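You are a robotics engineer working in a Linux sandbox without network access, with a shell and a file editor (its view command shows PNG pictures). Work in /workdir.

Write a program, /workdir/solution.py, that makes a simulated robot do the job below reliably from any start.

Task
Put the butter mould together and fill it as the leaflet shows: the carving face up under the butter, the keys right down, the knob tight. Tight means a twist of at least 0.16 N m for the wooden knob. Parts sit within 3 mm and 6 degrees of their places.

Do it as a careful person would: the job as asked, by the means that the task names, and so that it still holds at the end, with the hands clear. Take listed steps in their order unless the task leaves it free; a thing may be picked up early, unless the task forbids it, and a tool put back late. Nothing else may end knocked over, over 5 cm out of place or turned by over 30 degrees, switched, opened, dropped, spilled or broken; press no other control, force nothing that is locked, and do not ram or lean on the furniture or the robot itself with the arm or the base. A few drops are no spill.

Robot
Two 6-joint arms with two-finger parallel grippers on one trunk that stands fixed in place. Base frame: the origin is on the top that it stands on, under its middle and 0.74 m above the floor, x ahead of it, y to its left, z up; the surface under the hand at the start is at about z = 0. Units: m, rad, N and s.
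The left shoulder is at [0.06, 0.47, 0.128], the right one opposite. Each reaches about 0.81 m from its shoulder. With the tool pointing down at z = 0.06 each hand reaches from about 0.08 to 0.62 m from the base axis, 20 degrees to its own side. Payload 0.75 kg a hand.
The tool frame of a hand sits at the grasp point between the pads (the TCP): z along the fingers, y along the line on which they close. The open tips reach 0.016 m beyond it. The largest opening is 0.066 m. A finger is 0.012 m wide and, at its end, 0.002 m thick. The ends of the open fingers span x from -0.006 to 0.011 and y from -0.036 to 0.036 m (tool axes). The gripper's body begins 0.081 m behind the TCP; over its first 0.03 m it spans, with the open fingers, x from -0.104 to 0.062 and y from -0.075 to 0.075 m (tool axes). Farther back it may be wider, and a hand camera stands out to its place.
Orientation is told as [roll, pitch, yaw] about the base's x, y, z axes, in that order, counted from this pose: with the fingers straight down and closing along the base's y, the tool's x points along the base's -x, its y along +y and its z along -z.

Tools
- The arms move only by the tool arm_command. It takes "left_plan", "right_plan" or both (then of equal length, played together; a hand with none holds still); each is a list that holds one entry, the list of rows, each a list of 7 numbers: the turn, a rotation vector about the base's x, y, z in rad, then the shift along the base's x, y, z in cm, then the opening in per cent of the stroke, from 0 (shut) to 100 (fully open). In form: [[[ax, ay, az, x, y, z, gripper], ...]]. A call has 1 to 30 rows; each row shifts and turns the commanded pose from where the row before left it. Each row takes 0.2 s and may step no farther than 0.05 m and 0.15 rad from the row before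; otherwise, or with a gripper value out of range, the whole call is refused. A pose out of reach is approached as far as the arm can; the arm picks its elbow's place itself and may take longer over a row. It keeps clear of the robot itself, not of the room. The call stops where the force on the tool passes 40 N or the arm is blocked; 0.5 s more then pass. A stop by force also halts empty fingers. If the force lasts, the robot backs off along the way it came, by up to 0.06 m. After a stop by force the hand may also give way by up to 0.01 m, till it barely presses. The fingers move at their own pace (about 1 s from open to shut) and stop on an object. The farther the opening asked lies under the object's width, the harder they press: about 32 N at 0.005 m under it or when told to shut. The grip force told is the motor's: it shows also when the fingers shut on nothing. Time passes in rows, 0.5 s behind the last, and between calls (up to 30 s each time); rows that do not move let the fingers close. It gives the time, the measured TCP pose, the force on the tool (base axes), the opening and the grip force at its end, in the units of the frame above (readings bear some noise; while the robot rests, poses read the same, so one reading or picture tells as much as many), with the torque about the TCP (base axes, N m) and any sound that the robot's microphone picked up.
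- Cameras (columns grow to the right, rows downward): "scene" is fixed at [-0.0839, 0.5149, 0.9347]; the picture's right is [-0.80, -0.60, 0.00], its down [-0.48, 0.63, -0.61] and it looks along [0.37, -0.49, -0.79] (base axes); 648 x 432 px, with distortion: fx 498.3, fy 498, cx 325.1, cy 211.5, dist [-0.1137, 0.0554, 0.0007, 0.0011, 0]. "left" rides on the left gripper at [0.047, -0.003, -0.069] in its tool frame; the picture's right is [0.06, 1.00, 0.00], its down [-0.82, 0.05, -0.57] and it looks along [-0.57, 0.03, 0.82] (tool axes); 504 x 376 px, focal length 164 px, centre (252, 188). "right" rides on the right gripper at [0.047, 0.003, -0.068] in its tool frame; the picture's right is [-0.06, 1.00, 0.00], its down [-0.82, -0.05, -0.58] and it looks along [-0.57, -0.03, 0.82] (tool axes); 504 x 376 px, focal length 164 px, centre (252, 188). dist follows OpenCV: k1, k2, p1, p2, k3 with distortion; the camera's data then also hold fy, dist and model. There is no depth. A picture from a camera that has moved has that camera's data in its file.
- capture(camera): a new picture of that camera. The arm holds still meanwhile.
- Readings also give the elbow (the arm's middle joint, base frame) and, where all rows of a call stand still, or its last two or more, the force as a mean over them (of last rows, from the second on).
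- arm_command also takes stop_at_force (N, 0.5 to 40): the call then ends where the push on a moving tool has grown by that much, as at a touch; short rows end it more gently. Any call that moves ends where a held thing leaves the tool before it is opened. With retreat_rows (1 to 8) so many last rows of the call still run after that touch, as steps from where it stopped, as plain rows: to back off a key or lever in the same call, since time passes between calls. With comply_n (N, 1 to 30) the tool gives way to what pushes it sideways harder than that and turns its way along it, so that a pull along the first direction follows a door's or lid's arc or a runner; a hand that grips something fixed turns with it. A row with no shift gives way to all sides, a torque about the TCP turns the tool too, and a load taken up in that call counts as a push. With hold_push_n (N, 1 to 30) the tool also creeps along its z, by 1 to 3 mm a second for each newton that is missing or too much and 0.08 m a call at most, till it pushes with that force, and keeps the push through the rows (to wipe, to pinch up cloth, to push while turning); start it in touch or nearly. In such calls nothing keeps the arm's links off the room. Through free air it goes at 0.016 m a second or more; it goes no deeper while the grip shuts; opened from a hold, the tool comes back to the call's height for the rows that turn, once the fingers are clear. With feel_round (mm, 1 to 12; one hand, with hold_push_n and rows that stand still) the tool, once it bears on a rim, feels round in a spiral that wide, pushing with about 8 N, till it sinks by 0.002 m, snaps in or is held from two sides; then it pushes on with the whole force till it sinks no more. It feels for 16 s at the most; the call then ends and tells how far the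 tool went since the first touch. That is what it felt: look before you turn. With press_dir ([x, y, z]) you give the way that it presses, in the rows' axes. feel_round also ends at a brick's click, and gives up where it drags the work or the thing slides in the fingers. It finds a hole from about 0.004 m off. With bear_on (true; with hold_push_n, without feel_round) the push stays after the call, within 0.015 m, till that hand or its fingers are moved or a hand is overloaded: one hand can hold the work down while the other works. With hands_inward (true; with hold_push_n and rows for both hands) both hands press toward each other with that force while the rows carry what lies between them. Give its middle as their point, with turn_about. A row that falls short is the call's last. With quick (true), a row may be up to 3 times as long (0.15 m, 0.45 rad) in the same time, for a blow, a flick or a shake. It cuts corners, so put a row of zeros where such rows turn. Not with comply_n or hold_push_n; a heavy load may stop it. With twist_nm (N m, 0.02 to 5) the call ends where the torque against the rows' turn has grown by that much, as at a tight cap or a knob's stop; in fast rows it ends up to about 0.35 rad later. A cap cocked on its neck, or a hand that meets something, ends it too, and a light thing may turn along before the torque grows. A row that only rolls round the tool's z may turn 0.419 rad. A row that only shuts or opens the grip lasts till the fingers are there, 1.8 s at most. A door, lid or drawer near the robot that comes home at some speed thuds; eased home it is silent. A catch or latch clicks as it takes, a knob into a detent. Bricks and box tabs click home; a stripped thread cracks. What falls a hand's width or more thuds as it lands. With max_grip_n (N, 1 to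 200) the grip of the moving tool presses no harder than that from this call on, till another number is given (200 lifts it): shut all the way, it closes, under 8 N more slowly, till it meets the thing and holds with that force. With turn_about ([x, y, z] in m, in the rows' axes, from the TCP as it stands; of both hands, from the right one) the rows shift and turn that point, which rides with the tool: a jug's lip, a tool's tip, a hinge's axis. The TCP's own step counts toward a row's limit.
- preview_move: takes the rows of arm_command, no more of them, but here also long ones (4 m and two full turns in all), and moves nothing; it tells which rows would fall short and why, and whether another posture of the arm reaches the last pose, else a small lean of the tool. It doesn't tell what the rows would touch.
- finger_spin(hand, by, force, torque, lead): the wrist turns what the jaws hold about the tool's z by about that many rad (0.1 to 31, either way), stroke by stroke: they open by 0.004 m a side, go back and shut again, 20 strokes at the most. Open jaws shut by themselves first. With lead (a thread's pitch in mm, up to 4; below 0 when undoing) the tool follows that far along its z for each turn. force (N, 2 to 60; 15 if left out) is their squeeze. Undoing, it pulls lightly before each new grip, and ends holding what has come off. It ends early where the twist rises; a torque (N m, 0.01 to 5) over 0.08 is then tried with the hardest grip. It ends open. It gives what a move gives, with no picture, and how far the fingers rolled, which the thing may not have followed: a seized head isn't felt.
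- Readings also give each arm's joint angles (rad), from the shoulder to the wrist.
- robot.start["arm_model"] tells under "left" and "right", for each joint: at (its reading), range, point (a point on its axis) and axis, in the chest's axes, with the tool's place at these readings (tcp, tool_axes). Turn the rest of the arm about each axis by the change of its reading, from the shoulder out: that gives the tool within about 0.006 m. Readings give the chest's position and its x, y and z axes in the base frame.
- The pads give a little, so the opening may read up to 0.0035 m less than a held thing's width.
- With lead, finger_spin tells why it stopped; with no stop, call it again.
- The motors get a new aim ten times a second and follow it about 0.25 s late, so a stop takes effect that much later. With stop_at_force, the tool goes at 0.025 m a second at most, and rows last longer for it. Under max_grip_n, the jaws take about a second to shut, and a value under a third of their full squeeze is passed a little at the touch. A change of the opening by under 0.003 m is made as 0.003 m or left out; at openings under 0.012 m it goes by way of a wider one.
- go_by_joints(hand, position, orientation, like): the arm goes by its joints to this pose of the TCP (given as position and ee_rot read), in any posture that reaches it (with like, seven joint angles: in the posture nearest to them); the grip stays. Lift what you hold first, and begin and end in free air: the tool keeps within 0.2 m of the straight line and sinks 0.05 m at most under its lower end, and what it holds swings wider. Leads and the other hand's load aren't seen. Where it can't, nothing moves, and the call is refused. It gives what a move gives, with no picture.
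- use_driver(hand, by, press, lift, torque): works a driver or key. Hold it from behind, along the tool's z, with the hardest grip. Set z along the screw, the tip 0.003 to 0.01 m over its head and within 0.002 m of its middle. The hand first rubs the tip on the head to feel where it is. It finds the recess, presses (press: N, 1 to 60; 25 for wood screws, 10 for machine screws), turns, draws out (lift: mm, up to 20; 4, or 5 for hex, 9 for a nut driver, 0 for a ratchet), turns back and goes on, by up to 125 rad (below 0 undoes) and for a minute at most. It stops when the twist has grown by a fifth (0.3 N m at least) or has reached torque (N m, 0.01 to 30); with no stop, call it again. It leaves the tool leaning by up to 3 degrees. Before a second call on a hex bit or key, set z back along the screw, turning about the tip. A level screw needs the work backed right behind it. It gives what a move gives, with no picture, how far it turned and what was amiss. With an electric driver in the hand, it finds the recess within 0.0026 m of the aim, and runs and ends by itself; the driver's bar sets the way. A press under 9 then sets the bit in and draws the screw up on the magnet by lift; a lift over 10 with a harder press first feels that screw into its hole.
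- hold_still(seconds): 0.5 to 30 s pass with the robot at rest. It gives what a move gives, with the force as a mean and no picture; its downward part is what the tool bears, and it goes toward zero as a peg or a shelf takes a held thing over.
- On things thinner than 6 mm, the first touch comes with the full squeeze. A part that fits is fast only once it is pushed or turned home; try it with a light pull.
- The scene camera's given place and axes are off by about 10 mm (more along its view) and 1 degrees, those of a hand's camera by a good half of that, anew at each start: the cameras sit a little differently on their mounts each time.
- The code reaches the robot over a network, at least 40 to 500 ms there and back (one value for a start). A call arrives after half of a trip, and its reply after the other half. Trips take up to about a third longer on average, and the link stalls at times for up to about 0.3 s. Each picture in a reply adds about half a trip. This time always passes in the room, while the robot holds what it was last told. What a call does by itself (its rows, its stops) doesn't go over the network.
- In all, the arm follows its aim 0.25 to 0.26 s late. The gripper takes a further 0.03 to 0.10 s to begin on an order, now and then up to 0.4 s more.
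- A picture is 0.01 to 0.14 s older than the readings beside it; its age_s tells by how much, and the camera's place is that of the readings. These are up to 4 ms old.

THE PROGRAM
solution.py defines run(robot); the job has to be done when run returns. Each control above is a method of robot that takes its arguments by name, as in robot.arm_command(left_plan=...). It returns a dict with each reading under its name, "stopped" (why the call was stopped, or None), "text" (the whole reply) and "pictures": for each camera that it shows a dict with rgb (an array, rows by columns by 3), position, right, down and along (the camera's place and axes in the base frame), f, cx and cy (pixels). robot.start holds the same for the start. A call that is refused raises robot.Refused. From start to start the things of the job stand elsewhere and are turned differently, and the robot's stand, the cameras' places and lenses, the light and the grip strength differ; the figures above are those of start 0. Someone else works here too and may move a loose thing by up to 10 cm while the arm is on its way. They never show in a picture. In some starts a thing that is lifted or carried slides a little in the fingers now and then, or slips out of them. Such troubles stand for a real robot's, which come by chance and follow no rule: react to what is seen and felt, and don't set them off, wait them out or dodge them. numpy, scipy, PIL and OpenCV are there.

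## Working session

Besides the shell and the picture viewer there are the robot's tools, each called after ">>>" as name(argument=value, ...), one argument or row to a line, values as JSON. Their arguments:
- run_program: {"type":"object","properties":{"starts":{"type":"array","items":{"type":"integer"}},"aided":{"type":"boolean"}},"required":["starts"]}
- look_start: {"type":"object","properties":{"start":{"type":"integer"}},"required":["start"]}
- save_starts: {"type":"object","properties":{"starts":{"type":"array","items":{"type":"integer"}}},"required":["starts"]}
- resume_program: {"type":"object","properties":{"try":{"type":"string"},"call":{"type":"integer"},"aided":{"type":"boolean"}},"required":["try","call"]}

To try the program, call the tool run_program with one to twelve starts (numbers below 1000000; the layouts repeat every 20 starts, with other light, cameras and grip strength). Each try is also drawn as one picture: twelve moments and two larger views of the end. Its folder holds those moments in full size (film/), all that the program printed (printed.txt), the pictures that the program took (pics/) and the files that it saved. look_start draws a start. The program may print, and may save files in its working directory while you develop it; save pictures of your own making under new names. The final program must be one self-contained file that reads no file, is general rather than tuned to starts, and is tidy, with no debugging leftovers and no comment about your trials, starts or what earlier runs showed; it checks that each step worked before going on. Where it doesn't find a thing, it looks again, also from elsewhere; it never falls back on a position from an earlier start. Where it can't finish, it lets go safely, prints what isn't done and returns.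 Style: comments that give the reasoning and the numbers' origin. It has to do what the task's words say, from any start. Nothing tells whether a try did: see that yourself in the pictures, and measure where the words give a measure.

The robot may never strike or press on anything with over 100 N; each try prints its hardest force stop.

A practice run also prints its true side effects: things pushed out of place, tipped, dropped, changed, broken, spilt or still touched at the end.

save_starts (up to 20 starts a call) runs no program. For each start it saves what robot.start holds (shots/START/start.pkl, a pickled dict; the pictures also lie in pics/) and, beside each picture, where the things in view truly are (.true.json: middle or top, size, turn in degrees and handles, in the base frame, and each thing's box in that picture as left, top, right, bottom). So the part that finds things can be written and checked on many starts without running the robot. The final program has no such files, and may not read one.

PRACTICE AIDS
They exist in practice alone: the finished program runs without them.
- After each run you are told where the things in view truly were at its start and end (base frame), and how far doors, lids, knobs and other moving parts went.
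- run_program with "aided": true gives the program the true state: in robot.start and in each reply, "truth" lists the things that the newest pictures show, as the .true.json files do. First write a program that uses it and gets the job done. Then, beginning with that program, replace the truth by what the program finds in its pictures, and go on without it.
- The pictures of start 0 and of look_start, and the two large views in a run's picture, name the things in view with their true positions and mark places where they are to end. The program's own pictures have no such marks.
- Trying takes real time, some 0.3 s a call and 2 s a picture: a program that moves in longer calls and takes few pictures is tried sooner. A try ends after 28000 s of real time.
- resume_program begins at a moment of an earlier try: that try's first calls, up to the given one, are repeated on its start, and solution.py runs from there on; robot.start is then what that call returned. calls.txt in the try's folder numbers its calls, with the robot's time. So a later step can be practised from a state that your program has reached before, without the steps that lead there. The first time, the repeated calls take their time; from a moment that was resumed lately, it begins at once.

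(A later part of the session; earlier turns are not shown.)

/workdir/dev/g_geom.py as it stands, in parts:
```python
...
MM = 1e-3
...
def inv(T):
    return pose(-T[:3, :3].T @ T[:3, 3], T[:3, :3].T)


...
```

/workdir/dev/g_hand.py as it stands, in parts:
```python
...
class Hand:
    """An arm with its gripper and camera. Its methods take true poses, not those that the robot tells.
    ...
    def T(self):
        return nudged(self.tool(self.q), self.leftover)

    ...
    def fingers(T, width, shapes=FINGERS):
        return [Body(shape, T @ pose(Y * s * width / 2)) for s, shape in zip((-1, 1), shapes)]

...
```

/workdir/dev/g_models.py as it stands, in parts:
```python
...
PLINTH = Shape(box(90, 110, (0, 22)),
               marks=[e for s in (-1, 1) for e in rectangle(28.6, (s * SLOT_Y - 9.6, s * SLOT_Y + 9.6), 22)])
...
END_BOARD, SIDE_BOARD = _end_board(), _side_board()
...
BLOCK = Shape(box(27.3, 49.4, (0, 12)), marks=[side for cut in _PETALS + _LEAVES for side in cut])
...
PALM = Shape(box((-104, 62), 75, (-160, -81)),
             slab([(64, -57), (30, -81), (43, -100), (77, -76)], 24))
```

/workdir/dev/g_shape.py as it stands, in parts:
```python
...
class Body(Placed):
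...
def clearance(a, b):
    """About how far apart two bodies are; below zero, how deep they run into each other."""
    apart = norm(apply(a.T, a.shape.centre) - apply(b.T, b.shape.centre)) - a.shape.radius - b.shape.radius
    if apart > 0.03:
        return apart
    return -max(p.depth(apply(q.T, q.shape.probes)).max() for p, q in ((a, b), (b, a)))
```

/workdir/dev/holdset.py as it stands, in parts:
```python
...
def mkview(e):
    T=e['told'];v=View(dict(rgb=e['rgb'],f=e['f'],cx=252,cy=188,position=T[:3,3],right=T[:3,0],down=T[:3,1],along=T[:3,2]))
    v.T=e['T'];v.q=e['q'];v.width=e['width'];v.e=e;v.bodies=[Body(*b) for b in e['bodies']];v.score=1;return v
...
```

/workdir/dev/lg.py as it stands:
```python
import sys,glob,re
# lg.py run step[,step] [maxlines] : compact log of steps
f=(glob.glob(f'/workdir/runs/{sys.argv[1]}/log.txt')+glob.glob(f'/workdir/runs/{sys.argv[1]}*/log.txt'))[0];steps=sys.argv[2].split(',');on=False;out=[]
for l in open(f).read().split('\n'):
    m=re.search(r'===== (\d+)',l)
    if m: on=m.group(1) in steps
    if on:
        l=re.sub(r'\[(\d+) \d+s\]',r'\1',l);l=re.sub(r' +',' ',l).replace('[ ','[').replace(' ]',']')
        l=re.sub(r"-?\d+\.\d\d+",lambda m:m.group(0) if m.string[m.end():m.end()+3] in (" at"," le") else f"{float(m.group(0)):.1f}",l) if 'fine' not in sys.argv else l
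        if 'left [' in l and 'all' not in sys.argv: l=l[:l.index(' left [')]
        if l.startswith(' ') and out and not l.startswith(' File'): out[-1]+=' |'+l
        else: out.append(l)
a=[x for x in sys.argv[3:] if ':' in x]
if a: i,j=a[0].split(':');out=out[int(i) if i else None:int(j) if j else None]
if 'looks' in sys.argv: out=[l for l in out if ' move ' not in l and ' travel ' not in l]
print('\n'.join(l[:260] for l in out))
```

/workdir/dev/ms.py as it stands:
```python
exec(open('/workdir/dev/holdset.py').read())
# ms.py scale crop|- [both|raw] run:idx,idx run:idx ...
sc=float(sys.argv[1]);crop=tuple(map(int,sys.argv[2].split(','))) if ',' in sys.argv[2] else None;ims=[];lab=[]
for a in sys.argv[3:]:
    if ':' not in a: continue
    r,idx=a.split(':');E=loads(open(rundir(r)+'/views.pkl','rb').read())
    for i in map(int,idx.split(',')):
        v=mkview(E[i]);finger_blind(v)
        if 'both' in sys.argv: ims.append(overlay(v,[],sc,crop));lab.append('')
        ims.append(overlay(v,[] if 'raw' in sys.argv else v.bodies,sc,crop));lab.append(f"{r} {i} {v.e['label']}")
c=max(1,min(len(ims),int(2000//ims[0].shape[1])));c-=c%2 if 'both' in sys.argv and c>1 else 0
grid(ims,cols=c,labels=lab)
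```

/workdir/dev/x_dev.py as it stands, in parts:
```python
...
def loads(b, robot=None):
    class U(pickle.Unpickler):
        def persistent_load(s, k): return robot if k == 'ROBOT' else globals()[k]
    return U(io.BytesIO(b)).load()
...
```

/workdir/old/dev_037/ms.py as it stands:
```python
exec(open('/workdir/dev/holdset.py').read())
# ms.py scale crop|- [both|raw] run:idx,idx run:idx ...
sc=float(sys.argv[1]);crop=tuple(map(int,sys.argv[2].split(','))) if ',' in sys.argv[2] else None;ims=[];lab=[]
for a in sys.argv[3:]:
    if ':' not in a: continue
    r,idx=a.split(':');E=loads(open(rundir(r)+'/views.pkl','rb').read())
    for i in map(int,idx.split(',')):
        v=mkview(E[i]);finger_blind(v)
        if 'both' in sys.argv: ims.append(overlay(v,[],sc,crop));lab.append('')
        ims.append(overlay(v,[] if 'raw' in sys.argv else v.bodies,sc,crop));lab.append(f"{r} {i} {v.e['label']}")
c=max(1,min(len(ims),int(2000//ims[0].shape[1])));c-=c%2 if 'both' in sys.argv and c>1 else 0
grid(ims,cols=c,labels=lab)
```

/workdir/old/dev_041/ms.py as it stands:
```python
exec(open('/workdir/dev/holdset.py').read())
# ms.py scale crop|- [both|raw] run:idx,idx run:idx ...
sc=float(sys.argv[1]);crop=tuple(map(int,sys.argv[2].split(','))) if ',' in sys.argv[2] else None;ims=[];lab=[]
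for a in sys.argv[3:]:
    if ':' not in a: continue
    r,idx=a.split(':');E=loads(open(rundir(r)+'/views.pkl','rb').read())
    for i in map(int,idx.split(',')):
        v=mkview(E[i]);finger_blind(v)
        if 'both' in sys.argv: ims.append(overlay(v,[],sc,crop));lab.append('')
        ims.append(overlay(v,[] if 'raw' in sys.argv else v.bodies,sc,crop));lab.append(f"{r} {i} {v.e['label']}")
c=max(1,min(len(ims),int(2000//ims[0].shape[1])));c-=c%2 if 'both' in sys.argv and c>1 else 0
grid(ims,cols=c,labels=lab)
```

>>> run_program(
  starts=[81,83,84,87,88,91,93,55,57,62],
  aided=true,
)

```text
start 81: the program ran to its end; ended at 1234 s after 672 calls; force stops 0; side effects: none; picture: runs/044_start81/film.png
truly, at the start (base frame, m): mould plinth middle [0.335, 0.015, 0.011], turned -90.0 degrees; end board middle [0.302, 0.25, 0.045], turned -90.0 degrees; side board middle [0.262, 0.38, 0.041], turned -90.0 degrees; end board middle [0.302, 0.18, 0.045], turned -90.0 degrees; side board middle [0.347, 0.38, 0.041], turned -90.0 degrees; walnut key middle [0.25, -0.155, 0.046], turned -90.0 degrees; walnut key middle [0.25, -0.215, 0.046], turned -90.0 degrees; walnut key middle [0.25, -0.275, 0.046], turned -90.0 degrees; walnut key middle [0.25, -0.335, 0.046], turned -90.0 degrees; carved block middle [0.453, 0.277, 0.016], turned 24.0 degrees; butter block middle [0.365, -0.195, 0.029], turned -90.0 degrees; presser plate middle [0.334, -0.331, 0.032], turned -70.0 degrees; wooden knob middle [0.472, -0.26, 0.027], turned -90.0 degrees; butter board middle [0.362, -0.28, 0.016], turned -90.0 degrees; mould board middle [0.362, 0.31, 0.011], turned -90.0 degrees; butter mould leaflet middle [0.636, 0.022, 0.133], turned -90.0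 degrees
truly, at the end (base frame, m): mould plinth middle [0.335, 0.015, 0.011], turned -90.0 degrees; end board middle [0.335, -0.045, 0.049], turned -90.0 degrees; side board middle [0.37, 0.014, 0.053], turned -91.0 degrees; end board middle [0.335, 0.073, 0.049], turned -90.0 degrees; side board middle [0.3, 0.014, 0.053], turned -91.0 degrees; walnut key middle [0.386, 0.073, 0.066], turned -91.0 degrees; walnut key middle [0.285, 0.073, 0.066], turned 90.0 degrees; walnut key middle [0.385, -0.046, 0.066], turned -90.0 degrees; walnut key middle [0.284, -0.045, 0.066], turned 89.0 degrees; presser plate middle [0.335, 0.014, 0.094], turned -92.0 degrees; wooden knob middle [0.335, 0.014, 0.121], turned 86.0 degrees; butter board middle [0.361, -0.281, 0.016], turned -90.0 degrees; mould board middle [0.362, 0.31, 0.011], turned -90.0 degrees
The mould is together and filled, and the knob is tight.
0:survey@0 1:end@43 2:end@76 3:carved@108 4:side@137 5:side@195 6:key@253 7:key@294 8:key@335 9:key@376 10:butter@433 11:presser@480 12:knob@514 13:end@671 t 1234 cpu 121

start 83: the program ran to its end; ended at 1287 s after 684 calls; force stops 0; side effects: none; picture: runs/044_start83/film.png
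truly, at the start (base frame, m): mould plinth middle [0.335, 0.015, 0.011], turned -90.0 degrees; end board middle [0.302, 0.25, 0.045], turned -90.0 degrees; side board middle [0.262, 0.38, 0.041], turned -90.0 degrees; end board middle [0.218, 0.166, 0.045], turned -91.0 degrees; side board middle [0.347, 0.38, 0.041], turned -90.0 degrees; walnut key middle [0.251, -0.155, 0.046], turned -90.0 degrees; walnut key middle [0.25, -0.215, 0.046], turned -90.0 degrees; walnut key middle [0.25, -0.275, 0.046], turned -90.0 degrees; walnut key middle [0.25, -0.335, 0.046], turned -90.0 degrees; carved block middle [0.488, 0.328, 0.016], turned 37.0 degrees; butter block middle [0.463, -0.162, 0.029], turned 114.0 degrees; presser plate middle [0.389, -0.431, 0.032], turned -168.0 degrees; wooden knob middle [0.472, -0.26, 0.027], turned -90.0 degrees; butter board middle [0.362, -0.28, 0.016], turned -90.0 degrees; mould board middle [0.362, 0.31, 0.011], turned -90.0 degrees; butter mould leaflet middle [0.635, 0.015, 0.133], turned -90.0 degrees
truly, at the end (base frame, m): mould plinth middle [0.335, 0.014, 0.011], turned -90.0 degrees; end board middle [0.335, -0.045, 0.049], turned -91.0 degrees; side board middle [0.37, 0.013, 0.053], turned -90.0 degrees; end board middle [0.336, 0.073, 0.049], turned -90.0 degrees; side board middle [0.3, 0.014, 0.053], turned -90.0 degrees; walnut key middle [0.386, 0.072, 0.066], turned -90.0 degrees; walnut key middle [0.285, 0.073, 0.066], turned 89.0 degrees; walnut key middle [0.386, -0.046, 0.066], turned -90.0 degrees; walnut key middle [0.284, -0.045, 0.066], turned 89.0 degrees; presser plate middle [0.335, 0.013, 0.094], turned -92.0 degrees; wooden knob middle [0.335, 0.013, 0.121], turned 96.0 degrees; mould board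 middle [0.361, 0.31, 0.011], turned -90.0 degrees; butter board middle [0.362, -0.28, 0.016], turned -90.0 degrees
The mould is together and filled, and the knob is tight.
0:survey@0 1:end@43 2:end@76 3:carved@108 4:side@142 5:side@210 6:key@274 7:key@315 8:key@363 9:key@404 10:butter@454 11:presser@489 12:knob@520 13:end@683 t 1287 cpu 127

start 84: the program ran to its end; ended at 1491 s after 691 calls; force stops 0; side effects: none; picture: runs/044_start84/film.png
truly, at the start (base frame, m): mould plinth middle [0.335, 0.015, 0.011], turned -90.0 degrees; end board middle [0.302, 0.25, 0.045], turned -90.0 degrees; side board middle [0.262, 0.38, 0.041], turned -90.0 degrees; end board middle [0.302, 0.345, 0.045], turned -3.0 degrees; side board middle [0.347, 0.38, 0.041], turned -90.0 degrees; walnut key middle [0.251, -0.155, 0.046], turned -90.0 degrees; walnut key middle [0.25, -0.215, 0.046], turned -90.0 degrees; walnut key middle [0.25, -0.275, 0.046], turned -90.0 degrees; walnut key middle [0.25, -0.335, 0.046], turned -90.0 degrees; carved block middle [0.479, 0.311, 0.016], turned -25.0 degrees; butter block middle [0.422, -0.161, 0.029], turned 15.0 degrees; presser plate middle [0.502, -0.324, 0.032], turned -180.0 degrees; wooden knob middle [0.472, -0.26, 0.027], turned -90.0 degrees; butter board middle [0.362, -0.28, 0.016], turned -90.0 degrees; mould board middle [0.362, 0.31, 0.011], turned -90.0 degrees; butter mould leaflet middle [0.635, 0.015, 0.133], turned -90.0 degrees
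truly, at the end (base frame, m): mould plinth middle [0.335, 0.014, 0.011], turned -90.0 degrees; end board middle [0.335, -0.045, 0.049], turned -91.0 degrees; side board middle [0.37, 0.013, 0.053], turned -90.0 degrees; end board middle [0.335, 0.073, 0.049], turned 89.0 degrees; side board middle [0.3, 0.014, 0.053], turned -90.0 degrees; walnut key middle [0.386, 0.073, 0.066], turned -90.0 degrees; walnut key middle [0.285, 0.073, 0.066], turned 89.0 degrees; walnut key middle [0.386, -0.046, 0.066], turned -90.0 degrees; walnut key middle [0.284, -0.045, 0.066], turned 90.0 degrees; presser plate middle [0.335, 0.013, 0.094], turned -91.0 degrees; wooden knob middle [0.335, 0.013, 0.121], turned 98.0 degrees; mould board middle [0.362, 0.31, 0.011], turned -90.0 degrees; butter board middle [0.361, -0.28, 0.016], turned -90.0 degrees
The mould is together and filled, and the knob is tight.
0:survey@0 1:end@43 2:end@76 3:carved@109 4:side@137 5:side@195 6:key@253 7:key@295 8:key@336 9:key@376 10:butter@435 11:presser@506 12:knob@540 13:end@690 t 1491 cpu 124

start 87: the program ran to its end; ended at 1349 s after 718 calls; force stops 0; side effects: none; picture: runs/044_start87/film.png
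truly, at the start (base frame, m): mould plinth middle [0.335, -0.085, 0.011], turned -90.0 degrees; end board middle [0.302, 0.15, 0.045], turned -90.0 degrees; side board middle [0.262, 0.28, 0.041], turned -90.0 degrees; end board middle [0.302, 0.08, 0.045], turned -90.0 degrees; side board middle [0.347, 0.28, 0.041], turned -90.0 degrees; walnut key middle [0.251, -0.255, 0.046], turned -90.0 degrees; walnut key middle [0.25, -0.315, 0.046], turned -90.0 degrees; walnut key middle [0.25, -0.375, 0.046], turned -90.0 degrees; walnut key middle [0.25, -0.435, 0.046], turned -90.0 degrees; carved block middle [0.45, 0.304, 0.016], turned 81.0 degrees; butter block middle [0.344, -0.247, 0.029], turned -18.0 degrees; presser plate middle [0.374, -0.519, 0.032], turned -103.0 degrees; wooden knob middle [0.396, -0.359, 0.027], turned 143.0 degrees; mould board middle [0.362, 0.21, 0.011], turned -90.0 degrees; butter board middle [0.362, -0.38, 0.016], turned -90.0 degrees; butter mould leaflet middle [0.635, -0.085, 0.133], turned -90.0 degrees
truly, at the end (base frame, m): mould plinth middle [0.332, -0.082, 0.011], turned -89.0 degrees; end board middle [0.333, -0.141, 0.049], turned -89.0 degrees; side board middle [0.367, -0.082, 0.053], turned -89.0 degrees; end board middle [0.331, -0.023, 0.049], turned -89.0 degrees; side board middle [0.298, -0.082, 0.053], turned -90.0 degrees; walnut key middle [0.382, -0.022, 0.066], turned -89.0 degrees; walnut key middle [0.281, -0.024, 0.066], turned 90.0 degrees; walnut key middle [0.383, -0.14, 0.066], turned -89.0 degrees; walnut key middle [0.282, -0.142, 0.066], turned 90.0 degrees; carved block middle [0.332, -0.082, 0.028], turned 91.0 degrees; butter block middle [0.33, -0.083, 0.053], turned -90.0 degrees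; presser plate middle [0.332, -0.082, 0.094], turned -90.0 degrees; wooden knob middle [0.332, -0.082, 0.121], turned 88.0 degrees; butter board middle [0.362, -0.38, 0.016], turned -90.0 degrees; mould board middle [0.362, 0.21, 0.011], turned -90.0 degrees
The mould is together and filled, and the knob is tight.
0:survey@0 1:end@43 2:end@83 3:carved@115 4:side@144 5:side@243 6:key@298 7:key@341 8:key@383 9:key@424 10:butter@466 11:presser@527 12:knob@560 13:end@717 t 1349 cpu 119

start 88: the program ran to its end; ended at 1491 s after 789 calls; force stops 0; side effects: none; picture: runs/044_start88/film.png
truly, at the start (base frame, m): mould plinth middle [0.335, 0.015, 0.011], turned -90.0 degrees; end board middle [0.302, 0.25, 0.045], turned -90.0 degrees; side board middle [0.262, 0.38, 0.041], turned -90.0 degrees; end board middle [0.293, 0.161, 0.045], turned -104.0 degrees; side board middle [0.347, 0.38, 0.041], turned -90.0 degrees; walnut key middle [0.251, -0.155, 0.046], turned -90.0 degrees; walnut key middle [0.25, -0.215, 0.046], turned -90.0 degrees; walnut key middle [0.25, -0.275, 0.046], turned -90.0 degrees; walnut key middle [0.25, -0.335, 0.046], turned -90.0 degrees; carved block middle [0.449, 0.244, 0.016], turned -61.0 degrees; butter block middle [0.371, -0.163, 0.029], turned 2.0 degrees; presser plate middle [0.361, -0.32, 0.032], turned 25.0 degrees; wooden knob middle [0.455, -0.267, 0.027], turned -52.0 degrees; butter board middle [0.362, -0.28, 0.016], turned -90.0 degrees; mould board middle [0.362, 0.31, 0.011], turned -90.0 degrees; butter mould leaflet middle [0.635, 0.015, 0.133], turned -90.0 degrees
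truly, at the end (base frame, m): mould plinth middle [0.335, 0.015, 0.011], turned -90.0 degrees; end board middle [0.335, 0.074, 0.049], turned -91.0 degrees; side board middle [0.369, 0.014, 0.053], turned 89.0 degrees; end board middle [0.334, -0.044, 0.049], turned -90.0 degrees; side board middle [0.3, 0.015, 0.053], turned -91.0 degrees; walnut key middle [0.385, 0.073, 0.066], turned -91.0 degrees; walnut key middle [0.285, 0.074, 0.066], turned 89.0 degrees; walnut key middle [0.385, -0.045, 0.066], turned -90.0 degrees; walnut key middle [0.284, -0.044, 0.066], turned 89.0 degrees; presser plate middle [0.335, 0.014, 0.094], turned 88.0 degrees; wooden knob middle [0.335, 0.014, 0.121], turned 145.0 degrees; mould board middle [0.362, 0.31, 0.011], turned -90.0 degrees; butter board middle [0.362, -0.28, 0.016], turned -90.0 degrees
Trouble: the left arm was stopped in row 7 (left hand): the held thing left the tool; the commanded pose is now the measured one.
Trouble: the knob is not where it was.
The mould is together and filled, and the knob is tight.
0:survey@0 1:end@43 2:end@76 ! 3:search@88 4:review@95 5:end@97 6:carved@129 7:side@158 8:side@282 9:key@337 10:key@379 11:key@422 12:key@463 13:butter@505 14:presser@552 15:knob@586 ! 16:search@592 17:review@599 18:knob@601 19:end@788 t 1491 cpu 135

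start 91: the program ran to its end; ended at 1371 s after 753 calls; force stops 0; side effects: none; picture: runs/044_start91/film.png
truly, at the start (base frame, m): mould plinth middle [0.335, 0.065, 0.011], turned -90.0 degrees; end board middle [0.302, 0.3, 0.045], turned -90.0 degrees; side board middle [0.262, 0.43, 0.041], turned -90.0 degrees; end board middle [0.283, 0.239, 0.045], turned -95.0 degrees; side board middle [0.347, 0.43, 0.041], turned -90.0 degrees; walnut key middle [0.251, -0.105, 0.046], turned -90.0 degrees; walnut key middle [0.25, -0.165, 0.046], turned -90.0 degrees; walnut key middle [0.25, -0.225, 0.046], turned -90.0 degrees; walnut key middle [0.25, -0.285, 0.046], turned -90.0 degrees; carved block middle [0.468, 0.296, 0.016], turned 112.0 degrees; butter block middle [0.466, -0.123, 0.029], turned 59.0 degrees; presser plate middle [0.453, -0.348, 0.032], turned 13.0 degrees; wooden knob middle [0.472, -0.21, 0.027], turned -90.0 degrees; butter board middle [0.362, -0.23, 0.016], turned -90.0 degrees; mould board middle [0.362, 0.36, 0.011], turned -90.0 degrees; butter mould leaflet middle [0.635, 0.065, 0.133], turned -90.0 degrees
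truly, at the end (base frame, m): mould plinth middle [0.335, 0.063, 0.011], turned -90.0 degrees; end board middle [0.335, 0.004, 0.049], turned -90.0 degrees; side board middle [0.369, 0.062, 0.053], turned -91.0 degrees; end board middle [0.336, 0.122, 0.049], turned -90.0 degrees; side board middle [0.301, 0.063, 0.053], turned -91.0 degrees; walnut key middle [0.385, 0.004, 0.066], turned -90.0 degrees; walnut key middle [0.284, 0.004, 0.066], turned 89.0 degrees; walnut key middle [0.386, 0.122, 0.066], turned -91.0 degrees; walnut key middle [0.285, 0.122, 0.066], turned 90.0 degrees; presser plate middle [0.335, 0.063, 0.094], turned 88.0 degrees; wooden knob middle [0.335, 0.063, 0.121], turned 96.0 degrees; mould board middle [0.362, 0.36, 0.011], turned -90.0 degrees; butter board middle [0.362, -0.23, 0.016], turned -90.0 degrees
The mould is together and filled, and the knob is tight.
0:survey@0 1:end@43 2:end@83 3:carved@124 4:side@153 5:side@219 6:key@277 7:key@319 8:key@371 9:key@411 10:butter@460 11:presser@506 12:knob@540 13:end@752 t 1371 cpu 125

start 93: the program ran to its end; ended at 1293 s after 695 calls; force stops 0; side effects: none; picture: runs/044_start93/film.png
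truly, at the start (base frame, m): mould plinth middle [0.335, 0.015, 0.011], turned -90.0 degrees; end board middle [0.302, 0.25, 0.045], turned -90.0 degrees; side board middle [0.262, 0.38, 0.041], turned -90.0 degrees; end board middle [0.162, 0.149, 0.035], turned -73.0 degrees; side board middle [0.347, 0.38, 0.041], turned -90.0 degrees; walnut key middle [0.251, -0.155, 0.046], turned -90.0 degrees; walnut key middle [0.25, -0.215, 0.046], turned -90.0 degrees; walnut key middle [0.25, -0.275, 0.046], turned -90.0 degrees; walnut key middle [0.25, -0.335, 0.046], turned -90.0 degrees; carved block middle [0.481, 0.289, 0.016], turned 110.0 degrees; butter block middle [0.343, -0.184, 0.029], turned 176.0 degrees; presser plate middle [0.37, -0.377, 0.032], turned 83.0 degrees; wooden knob middle [0.472, -0.26, 0.027], turned -90.0 degrees; butter board middle [0.362, -0.28, 0.016], turned -90.0 degrees; mould board middle [0.362, 0.31, 0.011], turned -90.0 degrees; butter mould leaflet middle [0.637, 0.004, 0.133], turned -90.0 degrees
truly, at the end (base frame, m): mould plinth middle [0.335, 0.015, 0.011], turned -90.0 degrees; end board middle [0.334, -0.044, 0.049], turned -91.0 degrees; side board middle [0.37, 0.014, 0.053], turned -91.0 degrees; end board middle [0.335, 0.074, 0.049], turned -91.0 degrees; side board middle [0.301, 0.015, 0.053], turned -91.0 degrees; walnut key middle [0.386, 0.074, 0.066], turned -91.0 degrees; walnut key middle [0.285, 0.074, 0.066], turned 89.0 degrees; walnut key middle [0.385, -0.044, 0.066], turned -91.0 degrees; walnut key middle [0.284, -0.044, 0.066], turned 89.0 degrees; presser plate middle [0.335, 0.015, 0.094], turned 88.0 degrees; wooden knob middle [0.335, 0.015, 0.121], turned 94.0 degrees; mould board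 middle [0.362, 0.31, 0.011], turned -90.0 degrees; butter board middle [0.362, -0.28, 0.016], turned -90.0 degrees
Trouble: the right arm was stopped in row 8 (right hand): the held thing left the tool; the commanded pose is now the measured one.
The mould is together and filled, and the knob is tight.
0:survey@0 1:end@43 2:end@76 3:carved@108 4:side@136 5:side@194 6:key@252 7:key@294 8:key@335 9:key@376 10:butter@418 ! 11:search@431 12:review@439 13:butter@441 14:presser@477 15:knob@508 16:end@694 t 1293 cpu 121

start 55: the program ran to its end; ended at 1396 s after 730 calls; force stops 0; side effects: none; picture: runs/044_start55/film.png
truly, at the start (base frame, m): mould plinth middle [0.335, 0.065, 0.011], turned -90.0 degrees; end board middle [0.302, 0.3, 0.045], turned -90.0 degrees; side board middle [0.262, 0.43, 0.041], turned -90.0 degrees; end board middle [0.302, 0.23, 0.045], turned -90.0 degrees; side board middle [0.347, 0.43, 0.041], turned -90.0 degrees; walnut key middle [0.251, -0.105, 0.046], turned -90.0 degrees; walnut key middle [0.25, -0.165, 0.046], turned -90.0 degrees; walnut key middle [0.25, -0.225, 0.046], turned -90.0 degrees; walnut key middle [0.25, -0.285, 0.046], turned -90.0 degrees; carved block middle [0.499, 0.428, 0.016], turned -57.0 degrees; butter block middle [0.393, -0.087, 0.029], turned 180.0 degrees; presser plate middle [0.328, -0.394, 0.032], turned -164.0 degrees; wooden knob middle [0.442, -0.22, 0.027], turned -108.0 degrees; butter board middle [0.362, -0.23, 0.016], turned -90.0 degrees; mould board middle [0.362, 0.36, 0.011], turned -90.0 degrees; butter mould leaflet middle [0.638, 0.076, 0.133], turned -90.0 degrees
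truly, at the end (base frame, m): mould plinth middle [0.336, 0.063, 0.011], turned -90.0 degrees; end board middle [0.336, 0.004, 0.049], turned -90.0 degrees; side board middle [0.371, 0.062, 0.053], turned -90.0 degrees; end board middle [0.337, 0.122, 0.049], turned -90.0 degrees; side board middle [0.302, 0.063, 0.053], turned -90.0 degrees; walnut key middle [0.286, 0.122, 0.066], turned 90.0 degrees; walnut key middle [0.386, 0.004, 0.066], turned -90.0 degrees; walnut key middle [0.387, 0.121, 0.066], turned -90.0 degrees; walnut key middle [0.285, 0.004, 0.066], turned 90.0 degrees; presser plate middle [0.335, 0.062, 0.094], turned -91.0 degrees; wooden knob middle [0.335, 0.062, 0.121], turned 88.0 degrees; mould board middle [0.362, 0.36, 0.011], turned -90.0 degrees; butter board middle [0.362, -0.23, 0.016], turned -90.0 degrees
Trouble: the end board is not to be seen in the mould.
The mould is together and filled, and the knob is tight.
0:survey@0 1:end@43 2:end@76 3:carved@108 ! 4:search@144 5:review@158 6:end@160 7:side@193 8:side@251 9:key@308 10:key@350 11:key@391 12:key@433 13:butter@475 14:presser@523 15:knob@557 16:end@729 t 1396 cpu 133

start 57: the program ran to its end; ended at 1485 s after 741 calls; force stops 0; side effects: none; picture: runs/044_start57/film.png
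truly, at the start (base frame, m): mould plinth middle [0.335, 0.015, 0.011], turned -90.0 degrees; end board middle [0.305, 0.304, 0.045], turned -3.0 degrees; side board middle [0.262, 0.38, 0.041], turned -90.0 degrees; end board middle [0.178, 0.141, 0.035], turned 161.0 degrees; side board middle [0.347, 0.38, 0.041], turned -90.0 degrees; walnut key middle [0.251, -0.155, 0.046], turned -90.0 degrees; walnut key middle [0.25, -0.215, 0.046], turned -90.0 degrees; walnut key middle [0.25, -0.275, 0.046], turned -90.0 degrees; walnut key middle [0.25, -0.335, 0.046], turned -90.0 degrees; carved block middle [0.419, 0.388, 0.016], turned -10.0 degrees; butter block middle [0.411, -0.189, 0.029], turned 180.0 degrees; presser plate middle [0.358, -0.409, 0.032], turned -10.0 degrees; wooden knob middle [0.472, -0.26, 0.027], turned -90.0 degrees; butter board middle [0.362, -0.28, 0.016], turned -90.0 degrees; mould board middle [0.362, 0.31, 0.011], turned -90.0 degrees; butter mould leaflet middle [0.635, 0.015, 0.133], turned -90.0 degrees
truly, at the end (base frame, m): mould plinth middle [0.334, 0.015, 0.011], turned -90.0 degrees; end board middle [0.334, -0.044, 0.049], turned 90.0 degrees; side board middle [0.369, 0.016, 0.053], turned -90.0 degrees; end board middle [0.334, 0.075, 0.049], turned 89.0 degrees; side board middle [0.3, 0.016, 0.053], turned -90.0 degrees; walnut key middle [0.385, 0.074, 0.066], turned -91.0 degrees; walnut key middle [0.284, 0.075, 0.066], turned 90.0 degrees; walnut key middle [0.384, -0.044, 0.066], turned -91.0 degrees; walnut key middle [0.283, -0.043, 0.066], turned 90.0 degrees; presser plate middle [0.334, 0.016, 0.094], turned 88.0 degrees; wooden knob middle [0.334, 0.016, 0.121], turned 101.0 degrees; mould board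 middle [0.362, 0.31, 0.011], turned -90.0 degrees; butter board middle [0.361, -0.28, 0.016], turned -90.0 degrees
Trouble: the left arm was stopped in row 13 (left hand): the held thing left the tool; the commanded pose is now the measured one.
The mould is together and filled, and the knob is tight.
0:survey@0 1:end@43 2:end@77 3:carved@117 ! 4:search@130 5:review@137 6:carved@139 7:side@167 8:side@222 9:key@286 10:key@328 11:key@370 12:key@410 13:butter@452 14:presser@511 15:knob@545 16:end@740 t 1485 cpu 126

start 62: the program ran to its end; ended at 1465 s after 833 calls; force stops 0; side effects: none; picture: runs/044_start62/film.png
truly, at the start (base frame, m): mould plinth middle [0.335, 0.015, 0.011], turned -90.0 degrees; end board middle [0.305, 0.32, 0.045], turned 179.0 degrees; side board middle [0.262, 0.38, 0.041], turned -90.0 degrees; end board middle [0.302, 0.18, 0.045], turned -90.0 degrees; side board middle [0.347, 0.38, 0.041], turned -90.0 degrees; walnut key middle [0.251, -0.155, 0.046], turned -90.0 degrees; walnut key middle [0.25, -0.215, 0.046], turned -90.0 degrees; walnut key middle [0.25, -0.275, 0.046], turned -90.0 degrees; walnut key middle [0.25, -0.335, 0.046], turned -90.0 degrees; carved block middle [0.481, 0.382, 0.016], turned -49.0 degrees; butter block middle [0.365, -0.195, 0.029], turned -90.0 degrees; presser plate middle [0.459, -0.379, 0.032], turned -164.0 degrees; wooden knob middle [0.44, -0.26, 0.027], turned 25.0 degrees; mould board middle [0.362, 0.31, 0.011], turned -90.0 degrees; butter board middle [0.362, -0.28, 0.016], turned -90.0 degrees; butter mould leaflet middle [0.635, 0.015, 0.133], turned -90.0 degrees
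truly, at the end (base frame, m): mould plinth middle [0.33, 0.017, 0.011], turned -91.0 degrees; end board middle [0.329, -0.042, 0.049], turned -92.0 degrees; side board middle [0.365, 0.015, 0.053], turned -92.0 degrees; end board middle [0.332, 0.076, 0.049], turned -92.0 degrees; side board middle [0.296, 0.017, 0.053], turned -92.0 degrees; walnut key middle [0.382, 0.074, 0.066], turned -92.0 degrees; walnut key middle [0.282, 0.077, 0.066], turned 88.0 degrees; walnut key middle [0.379, -0.044, 0.066], turned -91.0 degrees; walnut key middle [0.279, -0.041, 0.066], turned 88.0 degrees; presser plate middle [0.331, 0.016, 0.094], turned -93.0 degrees; wooden knob middle [0.331, 0.016, 0.121], turned -144.0 degrees; mould board middle [0.362, 0.31, 0.011], turned -90.0 degrees; butter board middle [0.362, -0.28, 0.016], turned -90.0 degrees
Trouble: the side board does not go in.
The mould is together and filled, and the knob is tight.
0:survey@0 1:end@43 2:end@77 3:carved@109 4:side@137 ! 5:review@217 6:side@220 7:side@315 8:key@370 9:key@411 10:key@452 11:key@493 12:butter@543 13:presser@589 14:knob@623 15:end@832 t 1465 cpu 133
```

```bash
cd /workdir; for r in runs/044_*; do echo "== $r"; grep -h "butter est" $r/log.txt | sed -E 's/ +/ /g; s/.*butter est//' | tr '\n' ';'; echo; grep -h "poised" $r/log.txt | sed -E 's/ +/ /g; s/.*poised//' | tr -d '\n'; echo;  grep -h "roll 5.20" $r/log.txt | sed -E 's/ +/ /g; s/.*shifted//' | tr -d '\n'; echo; grep -h "roll 0\." $r/log.txt | tail -14 | sed -E 's/.*roll (0\.[0-9]+).*tw ([-0-9.]+).*/\1:\2/' | tr '\n' ' '; echo " n=$(grep -c 'roll 0\.' $r/log.txt)"; done
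```

```text
== runs/044_start55
 [ 1.83 -1.73] is [ 1. -2. 42.]; [-0.34 -1.28] is [ 1. -2. 42.];
 [-0.87 -0.69 -0.66] [-0.06 -0.19 1.64] [-0.72 0.68 -0.46] [-0.64 -0.97 1.43] [-1.24 -1.05 1.34] [-0.87 -0.74 2.37] [ 0.21 -1.15 1.15]
 [-0.43 0.59 -0.58] tw 0.05 w 34.9 [-0.69 -0.23 -0.29] tw 0.08 w 35.1 [-1.18 -0.75 -1.09] tw 0.05 w 34.9 [-0.49 -0.31 -0.98] tw 0.08 w 34.7 [-0.23 0.3 -0.9 ] tw 0.07 w 34.7
0.20:0.07 0.20:0.04 0.20:0.05 0.20:0.06 0.20:0.03 0.20:0.06 0.20:0.06 0.20:0.11 0.20:0.13 0.04:0.20 0.04:0.20 0.04:0.20 0.04:0.31 0.04:0.33  n=37
== runs/044_start57
 [2.26 1.97] is [ 2. 1. 42.]; [ 0.87 -1.85] is [ 0. -2. 42.]; [ 0.85 -0.2 ] is [ 0. -1. 42.];
 [-0.72 0.5 0. ] [-0.75 1.01 -2.29] [-0.52 0.58 -1.06] [-1.49 1.54 -5.28] [-1.94 0.7 -8.33] [-0.54 0.01 -2.03] [-1.03 -0.69 -2.33]
 [-0.53 0.68 -0.6 ] tw 0.04 w 35.3 [ 0.91 -0.07 0.61] tw 0.03 w 34.9 [-0.54 0.78 -0.39] tw 0.06 w 34.9 [0.09 0.2 0.5 ] tw 0.07 w 34.6 [0.4 0.31 1.42] tw 0.04 w 34.6 [0.19 0.5 0.91] tw 0.06 w 34.6
0.20:0.03 0.20:0.06 0.20:0.04 0.20:0.08 0.20:0.04 0.20:0.10 0.20:0.20 0.04:0.20 0.04:0.23 0.04:0.25 0.04:0.26 0.04:0.28  n=12
== runs/044_start62
 [-3.01 -1.85] is [-3. -1. 42.]; [0.63 0.87] is [ 0. 1. 42.];
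 [-1.05 -0.93 2.38] [-2.76 -1.55 0.92] [-0.49 -2.63 -0.52] [-2.93 -4.2 0.72] [-3.07 -2.67 -4.49] [-3.37 -3.78 1.15] [-1.22 -2.81 1.99]
 [ 0.38 0.58 -1.31] tw 0.08 w 34.8 [ 1.71 0.23 -0.94] tw 0.06 w 34.8 [ 0.2 -0.06 2.68] tw 0.06 w 35.0 [1.75 2.05 1.05] tw 0.07 w 34.1 [ 1.79 0.92 -0.94] tw 0.07 w 35.0
0.20:0.10 0.20:0.05 0.20:0.04 0.20:0.05 0.20:0.10 0.20:0.04 0.20:0.08 0.20:0.05 0.20:0.13 0.04:0.13 0.04:0.12 0.20:0.28 0.04:0.36 0.04:0.34  n=37
== runs/044_start81
 [-3.13 -1.09] is [-3. -1. 42.]; [0.05 1.08] is [ 0. 1. 42.];
 [-0.32 -0.87 -2.6 ] [-0.73 -0.6 -1.5 ] [-0.15 -1.01 -2.33] [-0.68 -0.66 0.89] [-0.17 -2.88 1.12] [-0.96 -0.96 -5.9 ] [-0.54 -0.31 -2.47]
 [ 1.14 0.64 -0.29] tw 0.06 w 34.7 [ 0.59 1.37 -0.3 ] tw 0.02 w 34.7 [1.33 0.45 2.4 ] tw 0.07 w 35.0 [0.3 1.79 1.99] tw 0.06 w 35.0 [ 0.64 0.45 -1.96] tw 0.07 w 34.7 [ 0.1 -0. -0.61] tw 0.03 w 34.7
0.20:0.08 0.20:0.08 0.20:0.05 0.20:0.04 0.20:0.08 0.20:0.12 0.20:0.30 0.04:0.27 0.04:0.30  n=9
== runs/044_start83
 [-1.6 0.71] is [-1. 0. 42.];
 [-0.79 -1.7 -1.69] [-0.29 -0.51 -0.71] [ 0.59 -2.49 1.27] [ 0.3 -1.1 2.02] [-0.45 -1.01 -1.74] [ 0.06 -0.73 -1.98] [-0.18 -1.28 -0.3 ]
 [ 0.91 -0.53 -1.69] tw 0.06 w 34.8 [ 0.41 -0.33 -1.16] tw 0.05 w 34.7 [ 1.01 0.27 -0.58] tw 0.05 w 34.7 [-0.7 -0.32 -3.41] tw 0.05 w 34.7 [0.09 0.24 0.19] tw 0.04 w 34.9 [-0.21 -0.08 2.51] tw 0.08 w 34.9
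0.20:0.08 0.20:0.05 0.20:0.08 0.20:0.05 0.20:0.06 0.20:0.16 0.04:0.20 0.04:0.19 0.04:0.23 0.04:0.28 0.04:0.33  n=11
== runs/044_start84
 [ 2.29 -1.75] is [ 2. -2. 42.]; [ 2.47 -0.18] is [ 3. -1. 42.]; [ 2.16 -0.47] is [ 2. -1. 42.]; [-0.65 -0.21] is [ 0. -1. 42.];
 [-0.45 -0.86 -1.92] [-0.9 -0.91 -0.99] [-1.04 -0.32 0.58] [-0.87 -1.08 -3.64] [-1.16 -0.14 -0.8 ] [-0.02 -0.83 -0.7 ] [ 0.2 -0.28 -2.39]
 [ 0.44 1.63 -0.61] tw 0.05 w 35.0 [0.17 0.81 0.7 ] tw 0.04 w 35.0 [ 0.76 1.14 -1.01] tw 0.08 w 34.8 [0.17 0.62 1.5 ] tw 0.09 w 34.8 [0.88 0.35 2.31] tw 0.03 w 35.0 [0.54 1.43 1.4 ] tw 0.07 w 35.0
0.20:0.07 0.20:0.05 0.20:0.10 0.20:0.06 0.20:0.04 0.20:0.15 0.04:0.22 0.04:0.21 0.04:0.24 0.04:0.26 0.04:0.26 0.04:0.29  n=12
== runs/044_start87
 [-3.08 -1.63] is [-3. -1. 42.]; [1.1 2.11] is [ 0. 2. 42.]; [-0.24 -1.78] is [-1. -1. 42.];
 [-0.94 -0.51 -1.56] [0.12 0.46 0.37] [-0.31 -1.13 -1.35] [-0.93 -0.24 0.28] [-0.63 0.21 0.38] [-0.29 0.39 -0.46] [-0.49 0.53 0.99]
 [ 0.11 -1.01 -0.28] tw 0.08 w 34.7 [-0.31 -0. -0.6 ] tw 0.04 w 35.0 [ 0.3 -0.1 1.48] tw 0.05 w 35.0 [ 0.53 -0.99 1.72] tw 0.06 w 35.0
0.20:0.05 0.20:0.07 0.20:0.00 0.20:0.07 0.20:0.07 0.20:0.03 0.20:0.06 0.20:0.15 0.04:0.14 0.04:0.19 0.04:0.20 0.04:0.25 0.04:0.25 0.04:0.29  n=64
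== runs/044_start88
 [ 1.52 -2.73] is [ 1. -2. 42.]; [1.17 0.27] is [ 1. 1. 42.];
 [-1.55 -0.67 -1.35] [-1.84 -1.09 -6.27] [-0.98 -0.97 -4.36] [-2.1 -1.14 -5.77] [-1.22 -1.27 -2.47] [-2.45 -1.35 -6.56] [-1.96 -1.26 -1.4 ]
 [0.01 0.8 1.74] tw 0.03 w 35.0 [0.31 1. 2.73] tw 0.09 w 34.8 [0.02 0.39 3.54] tw 0.06 w 34.8 [ 0.6 -0.3 0.4] tw 0.03 w 34.7 [0.3 1. 3.13] tw 0.05 w 34.7 [ 1.29 -0.1 1.41] tw 0.06 w 34.7
0.20:0.05 0.20:0.04 0.20:0.06 0.20:0.01 0.20:0.08 0.20:0.06 0.20:0.17 0.04:0.21 0.04:0.20 0.04:0.25 0.04:0.22 0.04:0.27 0.04:0.31  n=13
== runs/044_start91
 [1.66 2.92] is [ 1. 2. 42.]; [-1.39 -1.14] is [-1. -2. 42.];
 [-1.67 -1.23 1.74] [-1.87 -2.34 1.21] [-0.21 -1.35 0.41] [-2.05 -0.99 0.48] [-1.96 -1.84 -0.44] [-0.95 -0.13 -1.64] [-0.52 -1.05 -1.95]
 [ 0.3 0.8 -0.06] tw 0.07 w 34.7 [ 0.81 0.41 -0.8 ] tw 0.07 w 34.7 [ 0.49 0.7 -1.07] tw 0.05 w 34.7 [ 0.29 1.1 -0.37] tw 0.06 w 35.0 [ 0.78 0.8 -0.4 ] tw 0.01 w 34.7
0.20:0.04 0.20:0.06 0.20:0.07 0.20:0.05 0.20:0.02 0.20:0.16 0.04:0.15 0.04:0.17 0.04:0.22 0.04:0.24 0.04:0.26 0.04:0.22 0.04:0.26 0.04:0.32  n=40
== runs/044_start93
 [0.88 0.06] is [ 1. 0. 42.];
 [-2.18 -1.56 -2.07] [-1.96 -0.93 -2.1 ] [-4.34 -1.86 -2.55] [-3.04 -0.9 -0.24] [-3.57 -0.3 -5.85] [-4.12 -0.97 -7.53] [-3.96 -1.66 -2.37]
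 [ 0.2 0.19 -0.31] tw 0.05 w 34.7 [ 0.12 0.9 -0.02] tw 0.05 w 34.7 [ 1.43 0.96 -0.6 ] tw 0.08 w 34.7 [0.41 0.39 1.1 ] tw 0.04 w 34.8 [ 0.3 -0. 1.4] tw 0.06 w 34.8 [0.51 0.59 1.4 ] tw 0.07 w 35.0
0.20:0.07 0.20:0.06 0.20:0.07 0.20:0.03 0.20:0.10 0.20:0.02 0.20:0.16 0.04:0.16 0.04:0.19 0.04:0.22 0.04:0.26 0.04:0.30  n=12
```

```bash
cd /workdir && export OMP_NUM_THREADS=1 OPENBLAS_NUM_THREADS=1 && python3 dev/lk.py 044_start55 3,4,5 | cut -c1-210 | head -70
```

```text
108 ===== 3 carved block
108 plan left carved block 3.4 0 z [0 0.2 -1] x [0 -1 -0.2]
111 travel l off [-0.6 -0.2 -2.1] [0.1 0 0] q2 1.4 tw 0 w 65
112 look#39 0.74 | carved block 0.84 at [163.9 363.6 -11.7] [-0.6 -0.7 32.9]
113 move l off [-0.1 -2.8 -0.5] [0.1 -0.1 -0.3] q2 1.5 tw 0 w 65
114 look#40 0.76 | carved block 0.85 at [163.9 363.4 -11.5] [-0.4 -0.5 33]
115 move l off [0.7 -0.9 -0.1] [-0.2 -0.6 -0.1] q2 1.5 tw 0 w 65.2
116 grip 0 -> 53.8 32.6
117 move l off [0.1 -0.3 -2.2] [0 0 0.1] q2 1.5 tw 0 w 53.8
118 true carved [498 427 49] -57 0;
118 look#41 0.73 | 0.84 tips [0.4 -2.9 3.8] [9.3 -0.1 -0.1]
119 travel l off [-0.7 -0.4 0.8] [0 0 0] q2 1.4 tw 0 w 53.8
120 true carved [336 62 139] -90 27;
120 look#42 0.69 | 0.70 tips [0.5 -2.9 3.6] [9.3 -0.1 0] | mould 0.83 at [-0.2 -0.8 0.1] | now [0.6 -5.3 111.8] [-26.9 0 0]
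121 b [0.8 -1.4 0.2] tr [0 0 0]
122 true carved [336 62 118] -90 26;
122 look#43 0.76 | 0.70 tips [0.5 -2.9 3.6] [9.3 -0.1 0] | mould 0.82 at [-0.1 -0.9 0.1] | now [0.2 -5.3 91.3] [-26.8 -0.2 0.3]
123 b [0.5 0.9 0.1] tr [-0.1 -0.3 0]
124 true carved [336 63 76] -90 26;
124 look#44 0.80 | 0.72 tips [0.5 -3 3.5] [9 -0.1 -0.1] | mould 0.82 at [-0.8 -0.3 0.3] | now [1 -3.8 49.4] [-26.4 0.2 0.2]
125 b [1.3 -0.1 1.4] tr [-0.8 1 0]
126 true carved [335 65 52] -90 27;
126 look#45 0.79 | 0.81 tips [0.5 -3 3.4] [9 -0.1 -0.1] | mould 0.81 at [-1.3 -0.5 0.2] | now [0.5 -2.4 25.6] [-27 0.1 0.1]
127 b [1.4 -0.9 -0.3] tr [-1 1.2 0]
128 true carved [335 64 43] -90 13;
128 look#46 0.74 | 0.81 tips [0.5 -3 3.5] [9 -0.1 -0.1] | mould 0.76 at [-0.7 -0.3 0] | now [-0.4 -1.4 15.1] [-13.4 -0.1 0.1]
129 b [1.3 -1.9 0] tr [-1 1.2 0]
130 b [1.4 -1.6 -1.6] tr [-1 1.2 0]
131 true carved [335 64 28] -90 0;
131 look#47 0.70 | 0.69 tips [0.5 -3 3.5] [9 -0.1 -0.1] | mould 0.76 at [-0.8 0.1 0.1] | now [0.1 -0.7 0.4] [0.2 -0.2 0]
132 relax l [-0.7 0.7 2.5]
133 grip 64 -> 63.9 0.1
134 move l off [-1.2 -1.8 -1.1] [0 -0.1 -0.1] q2 1.1 tw 0 w 63.9
135 true end [336 1 50] -90 8;
135 look#48 0.52
135 wide plinth 0.00 to 0.36 at [-0.2 -0.1 0 0 0 -0.1] | mould 0.40 at [-0.6 -0.1 -0.2]
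136 travel l off [-1.9 0 -1.1] [0.2 0.2 0] q2 1.1 tw 0 w 63.9
137 look#49 0.70 | mould 0.70 at [0.4 -0.8 -0.1]
138 travel l off [-0.4 -1.3 0.6] [-0.3 -0.1 0] q2 1.1 tw 0 w 63.9
139 look#50 0.72 | mould 0.72 at [0.5 -1.3 0.2]
141 travel l off [-1.4 -1.4 1.1] [0 0.1 -0.3] q2 1.1 tw -0.1 w 63.9
142 look#51 0.71 | mould 0.66 at [0.1 -2.2 0.1]
142 wide end board 367.84 to 833.08 at [-0.4 3.3 1.2 7.9 0.5 0.1]
142 TROUBLE the end board is not to be seen in the mould
143 grip 74 -> 63.9 0
144 ===== 4 search
145 travel l off [-0.8 -1.1 -0.1] [0.3 0 0.1] q2 0.9 tw 0 w 63.9
146 look#52 0.75
147 travel l off [-0.2 -0.5 -0.8] [-0.1 -0.1 0.1] q2 0.9 tw 0 w 63.9
148 look#53 0.75
150 travel l off [-1.6 -1.6 2.1] [-0.5 0 -0.2] q2 0.9 tw 0 w 63.9
151 look#54 0.75
151 locate end board False 0.32 at [0.1 -60.3 -7.9] [0.8 0.2 0.1] 3
152 travel l off [0.6 -2.7 -2.9] [0.1 -0.2 0.3] q2 1.1 tw 0 w 63.9
153 look#55 0.73 | mould 0.76 at [0.2 -0.9 0]
154 travel l off [-1.8 -0.1 -2.4] [0.5 0.2 0.2] q2 1.1 tw 0 w 63.9
155 look#56 0.75 | mould 0.75 at [0.6 -1.4 0.2]
157 travel l off [-1.2 -1.6 -1.4] [-0.2 -0.1 -0.2] q2 1.1 tw 0 w 63.9
158 look#57 0.75 | mould 0.67 at [0.2 -1 0.1]
158 wide end board 394.96 to 668.05 at [0.3 0.5 1.1 7.7 0.1 -1.6]
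158 ===== 5 review
159 travel l off [-1 -1.2 -2.4] [0 -0.1 0.1] q2 1.1 tw 0 w 63.9
160 look#58 0.76 | mould 0.78 at [0.1 -0.8 0]
```

```bash
cd /workdir && export OMP_NUM_THREADS=1 OPENBLAS_NUM_THREADS=1 && cat > dev/bk.py <<'EOF'
exec(open('/workdir/dev/holdset.py').read())
for r in sorted(glob.glob('/workdir/runs/04[14]_*')):
    E=loads(open(r+'/views.pkl','rb').read())
    K=[i for i,e in enumerate(E) if e['load'] is not None and e['bodies'][e['load']][0] is BLOCK]
    e=E[K[-1]];v=mkview(e);pl=[b for b in v.bodies if b.shape is PLINTH][0].T
    tool=inv(pl)@v.T@inv(e['mount']);cam=inv(pl)@v.T
    ends=[Body(END_BOARD,inv(pl)@b.T) for b in v.bodies if b.shape is END_BOARD]
    G=[*Hand.fingers(tool,0.064),Body(PALM,tool)]
    n=E[K[-1]+1];tl=[t['tilt'] for t in n['truth'] if t['name']=='end board']
    print(r[-11:],e['side'][0],'cam',(cam[:3,3]/MM-[0,0,22]).round(),'toolz',tool[:3,2].round(2),'clear',[[round(clearance(g,b)/MM) for g in G] for b in ends],tl)
EOF
python3 dev/bk.py; python3 dev/ms.py 1.4 - raw 044_start55:46,47,48,49
```

```text
041_start43 l cam [-6. 66. 85.] toolz [-0.01 -0.18 -0.98] clear [[31, 30, 45], [14, 14, 4]] [0, 0]
041_start44 l cam [-0. 58. 81.] toolz [-0.01 -0.19 -0.98] clear [[30, 30, 47], [12, 13, 5]] [0, 0]
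041_start47 l cam [ 1. 68. 76.] toolz [-0.01 -0.26 -0.97] clear [[35, 35, 48], [9, 12, 5]] [0, 0]
041_start48 l cam [-5. 56. 77.] toolz [ 0.01 -0.17 -0.99] clear [[28, 28, 46], [14, 14, 4]] [0, 0]
041_start51 l cam [  3. -54.  75.] toolz [ 0.01  0.16 -0.99] clear [[13, 14, 5], [30, 30, 46]] [0, 0]
041_start53 l cam [-2. 65. 79.] toolz [ 0.02 -0.18 -0.98] clear [[28, 28, 47], [16, 16, 3]] [0, 0]
041_start61 l cam [-7. 48. 76.] toolz [ 0.   -0.17 -0.99] clear [[27, 28, 46], [17, 17, 3]] [0, 0]
041_start70 l cam [-8. 60. 79.] toolz [ 0.01 -0.15 -0.99] clear [[27, 27, 45], [17, 17, 4]] [0, 0]
041_start72 l cam [-9. 56. 80.] toolz [ 0.01 -0.18 -0.98] clear [[29, 28, 46], [14, 14, 4]] [0, 0]
041_start79 l cam [-8. 73. 81.] toolz [-0.   -0.27 -0.96] clear [[33, 34, 46], [12, 10, 3]] [0, 0]
044_start55 l cam [ 12. -70.  80.] toolz [ 0.01  0.16 -0.99] clear [[12, 12, 6], [31, 32, 46]] [8, 0]
044_start57 l cam [-5. 61. 82.] toolz [-0.01 -0.18 -0.98] clear [[30, 29, 45], [12, 13, 5]] [0, 0]
044_start62 l cam [-3. 58. 79.] toolz [ 0.   -0.18 -0.98] clear [[27, 27, 47], [16, 15, 6]] [0, 0]
044_start81 l cam [ 5. 65. 88.] toolz [-0.   -0.2  -0.98] clear [[33, 32, 47], [13, 13, 7]] [0, 0]
044_start83 l cam [-3. 60. 81.] toolz [ 0.01 -0.16 -0.99] clear [[28, 27, 47], [15, 16, 6]] [0, 0]
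044_start84 l cam [-1. 56. 78.] toolz [ 0.   -0.19 -0.98] clear [[29, 29, 46], [15, 14, 5]] [0, 0]
044_start87 l cam [-1. 66. 81.] toolz [ 0.01 -0.26 -0.97] clear [[34, 34, 47], [12, 11, 4]] [0, 0]
044_start88 l cam [  6. -53.  85.] toolz [ 0.    0.16 -0.99] clear [[15, 15, 10], [31, 31, 47]] [0, 0]
044_start91 l cam [-1. 53. 74.] toolz [ 0.   -0.17 -0.98] clear [[28, 28, 46], [15, 15, 4]] [0, 0]
044_start93 l cam [-4. 66. 80.] toolz [ 0.01 -0.18 -0.98] clear [[29, 29, 46], [14, 14, 4]] [0, 0]
```

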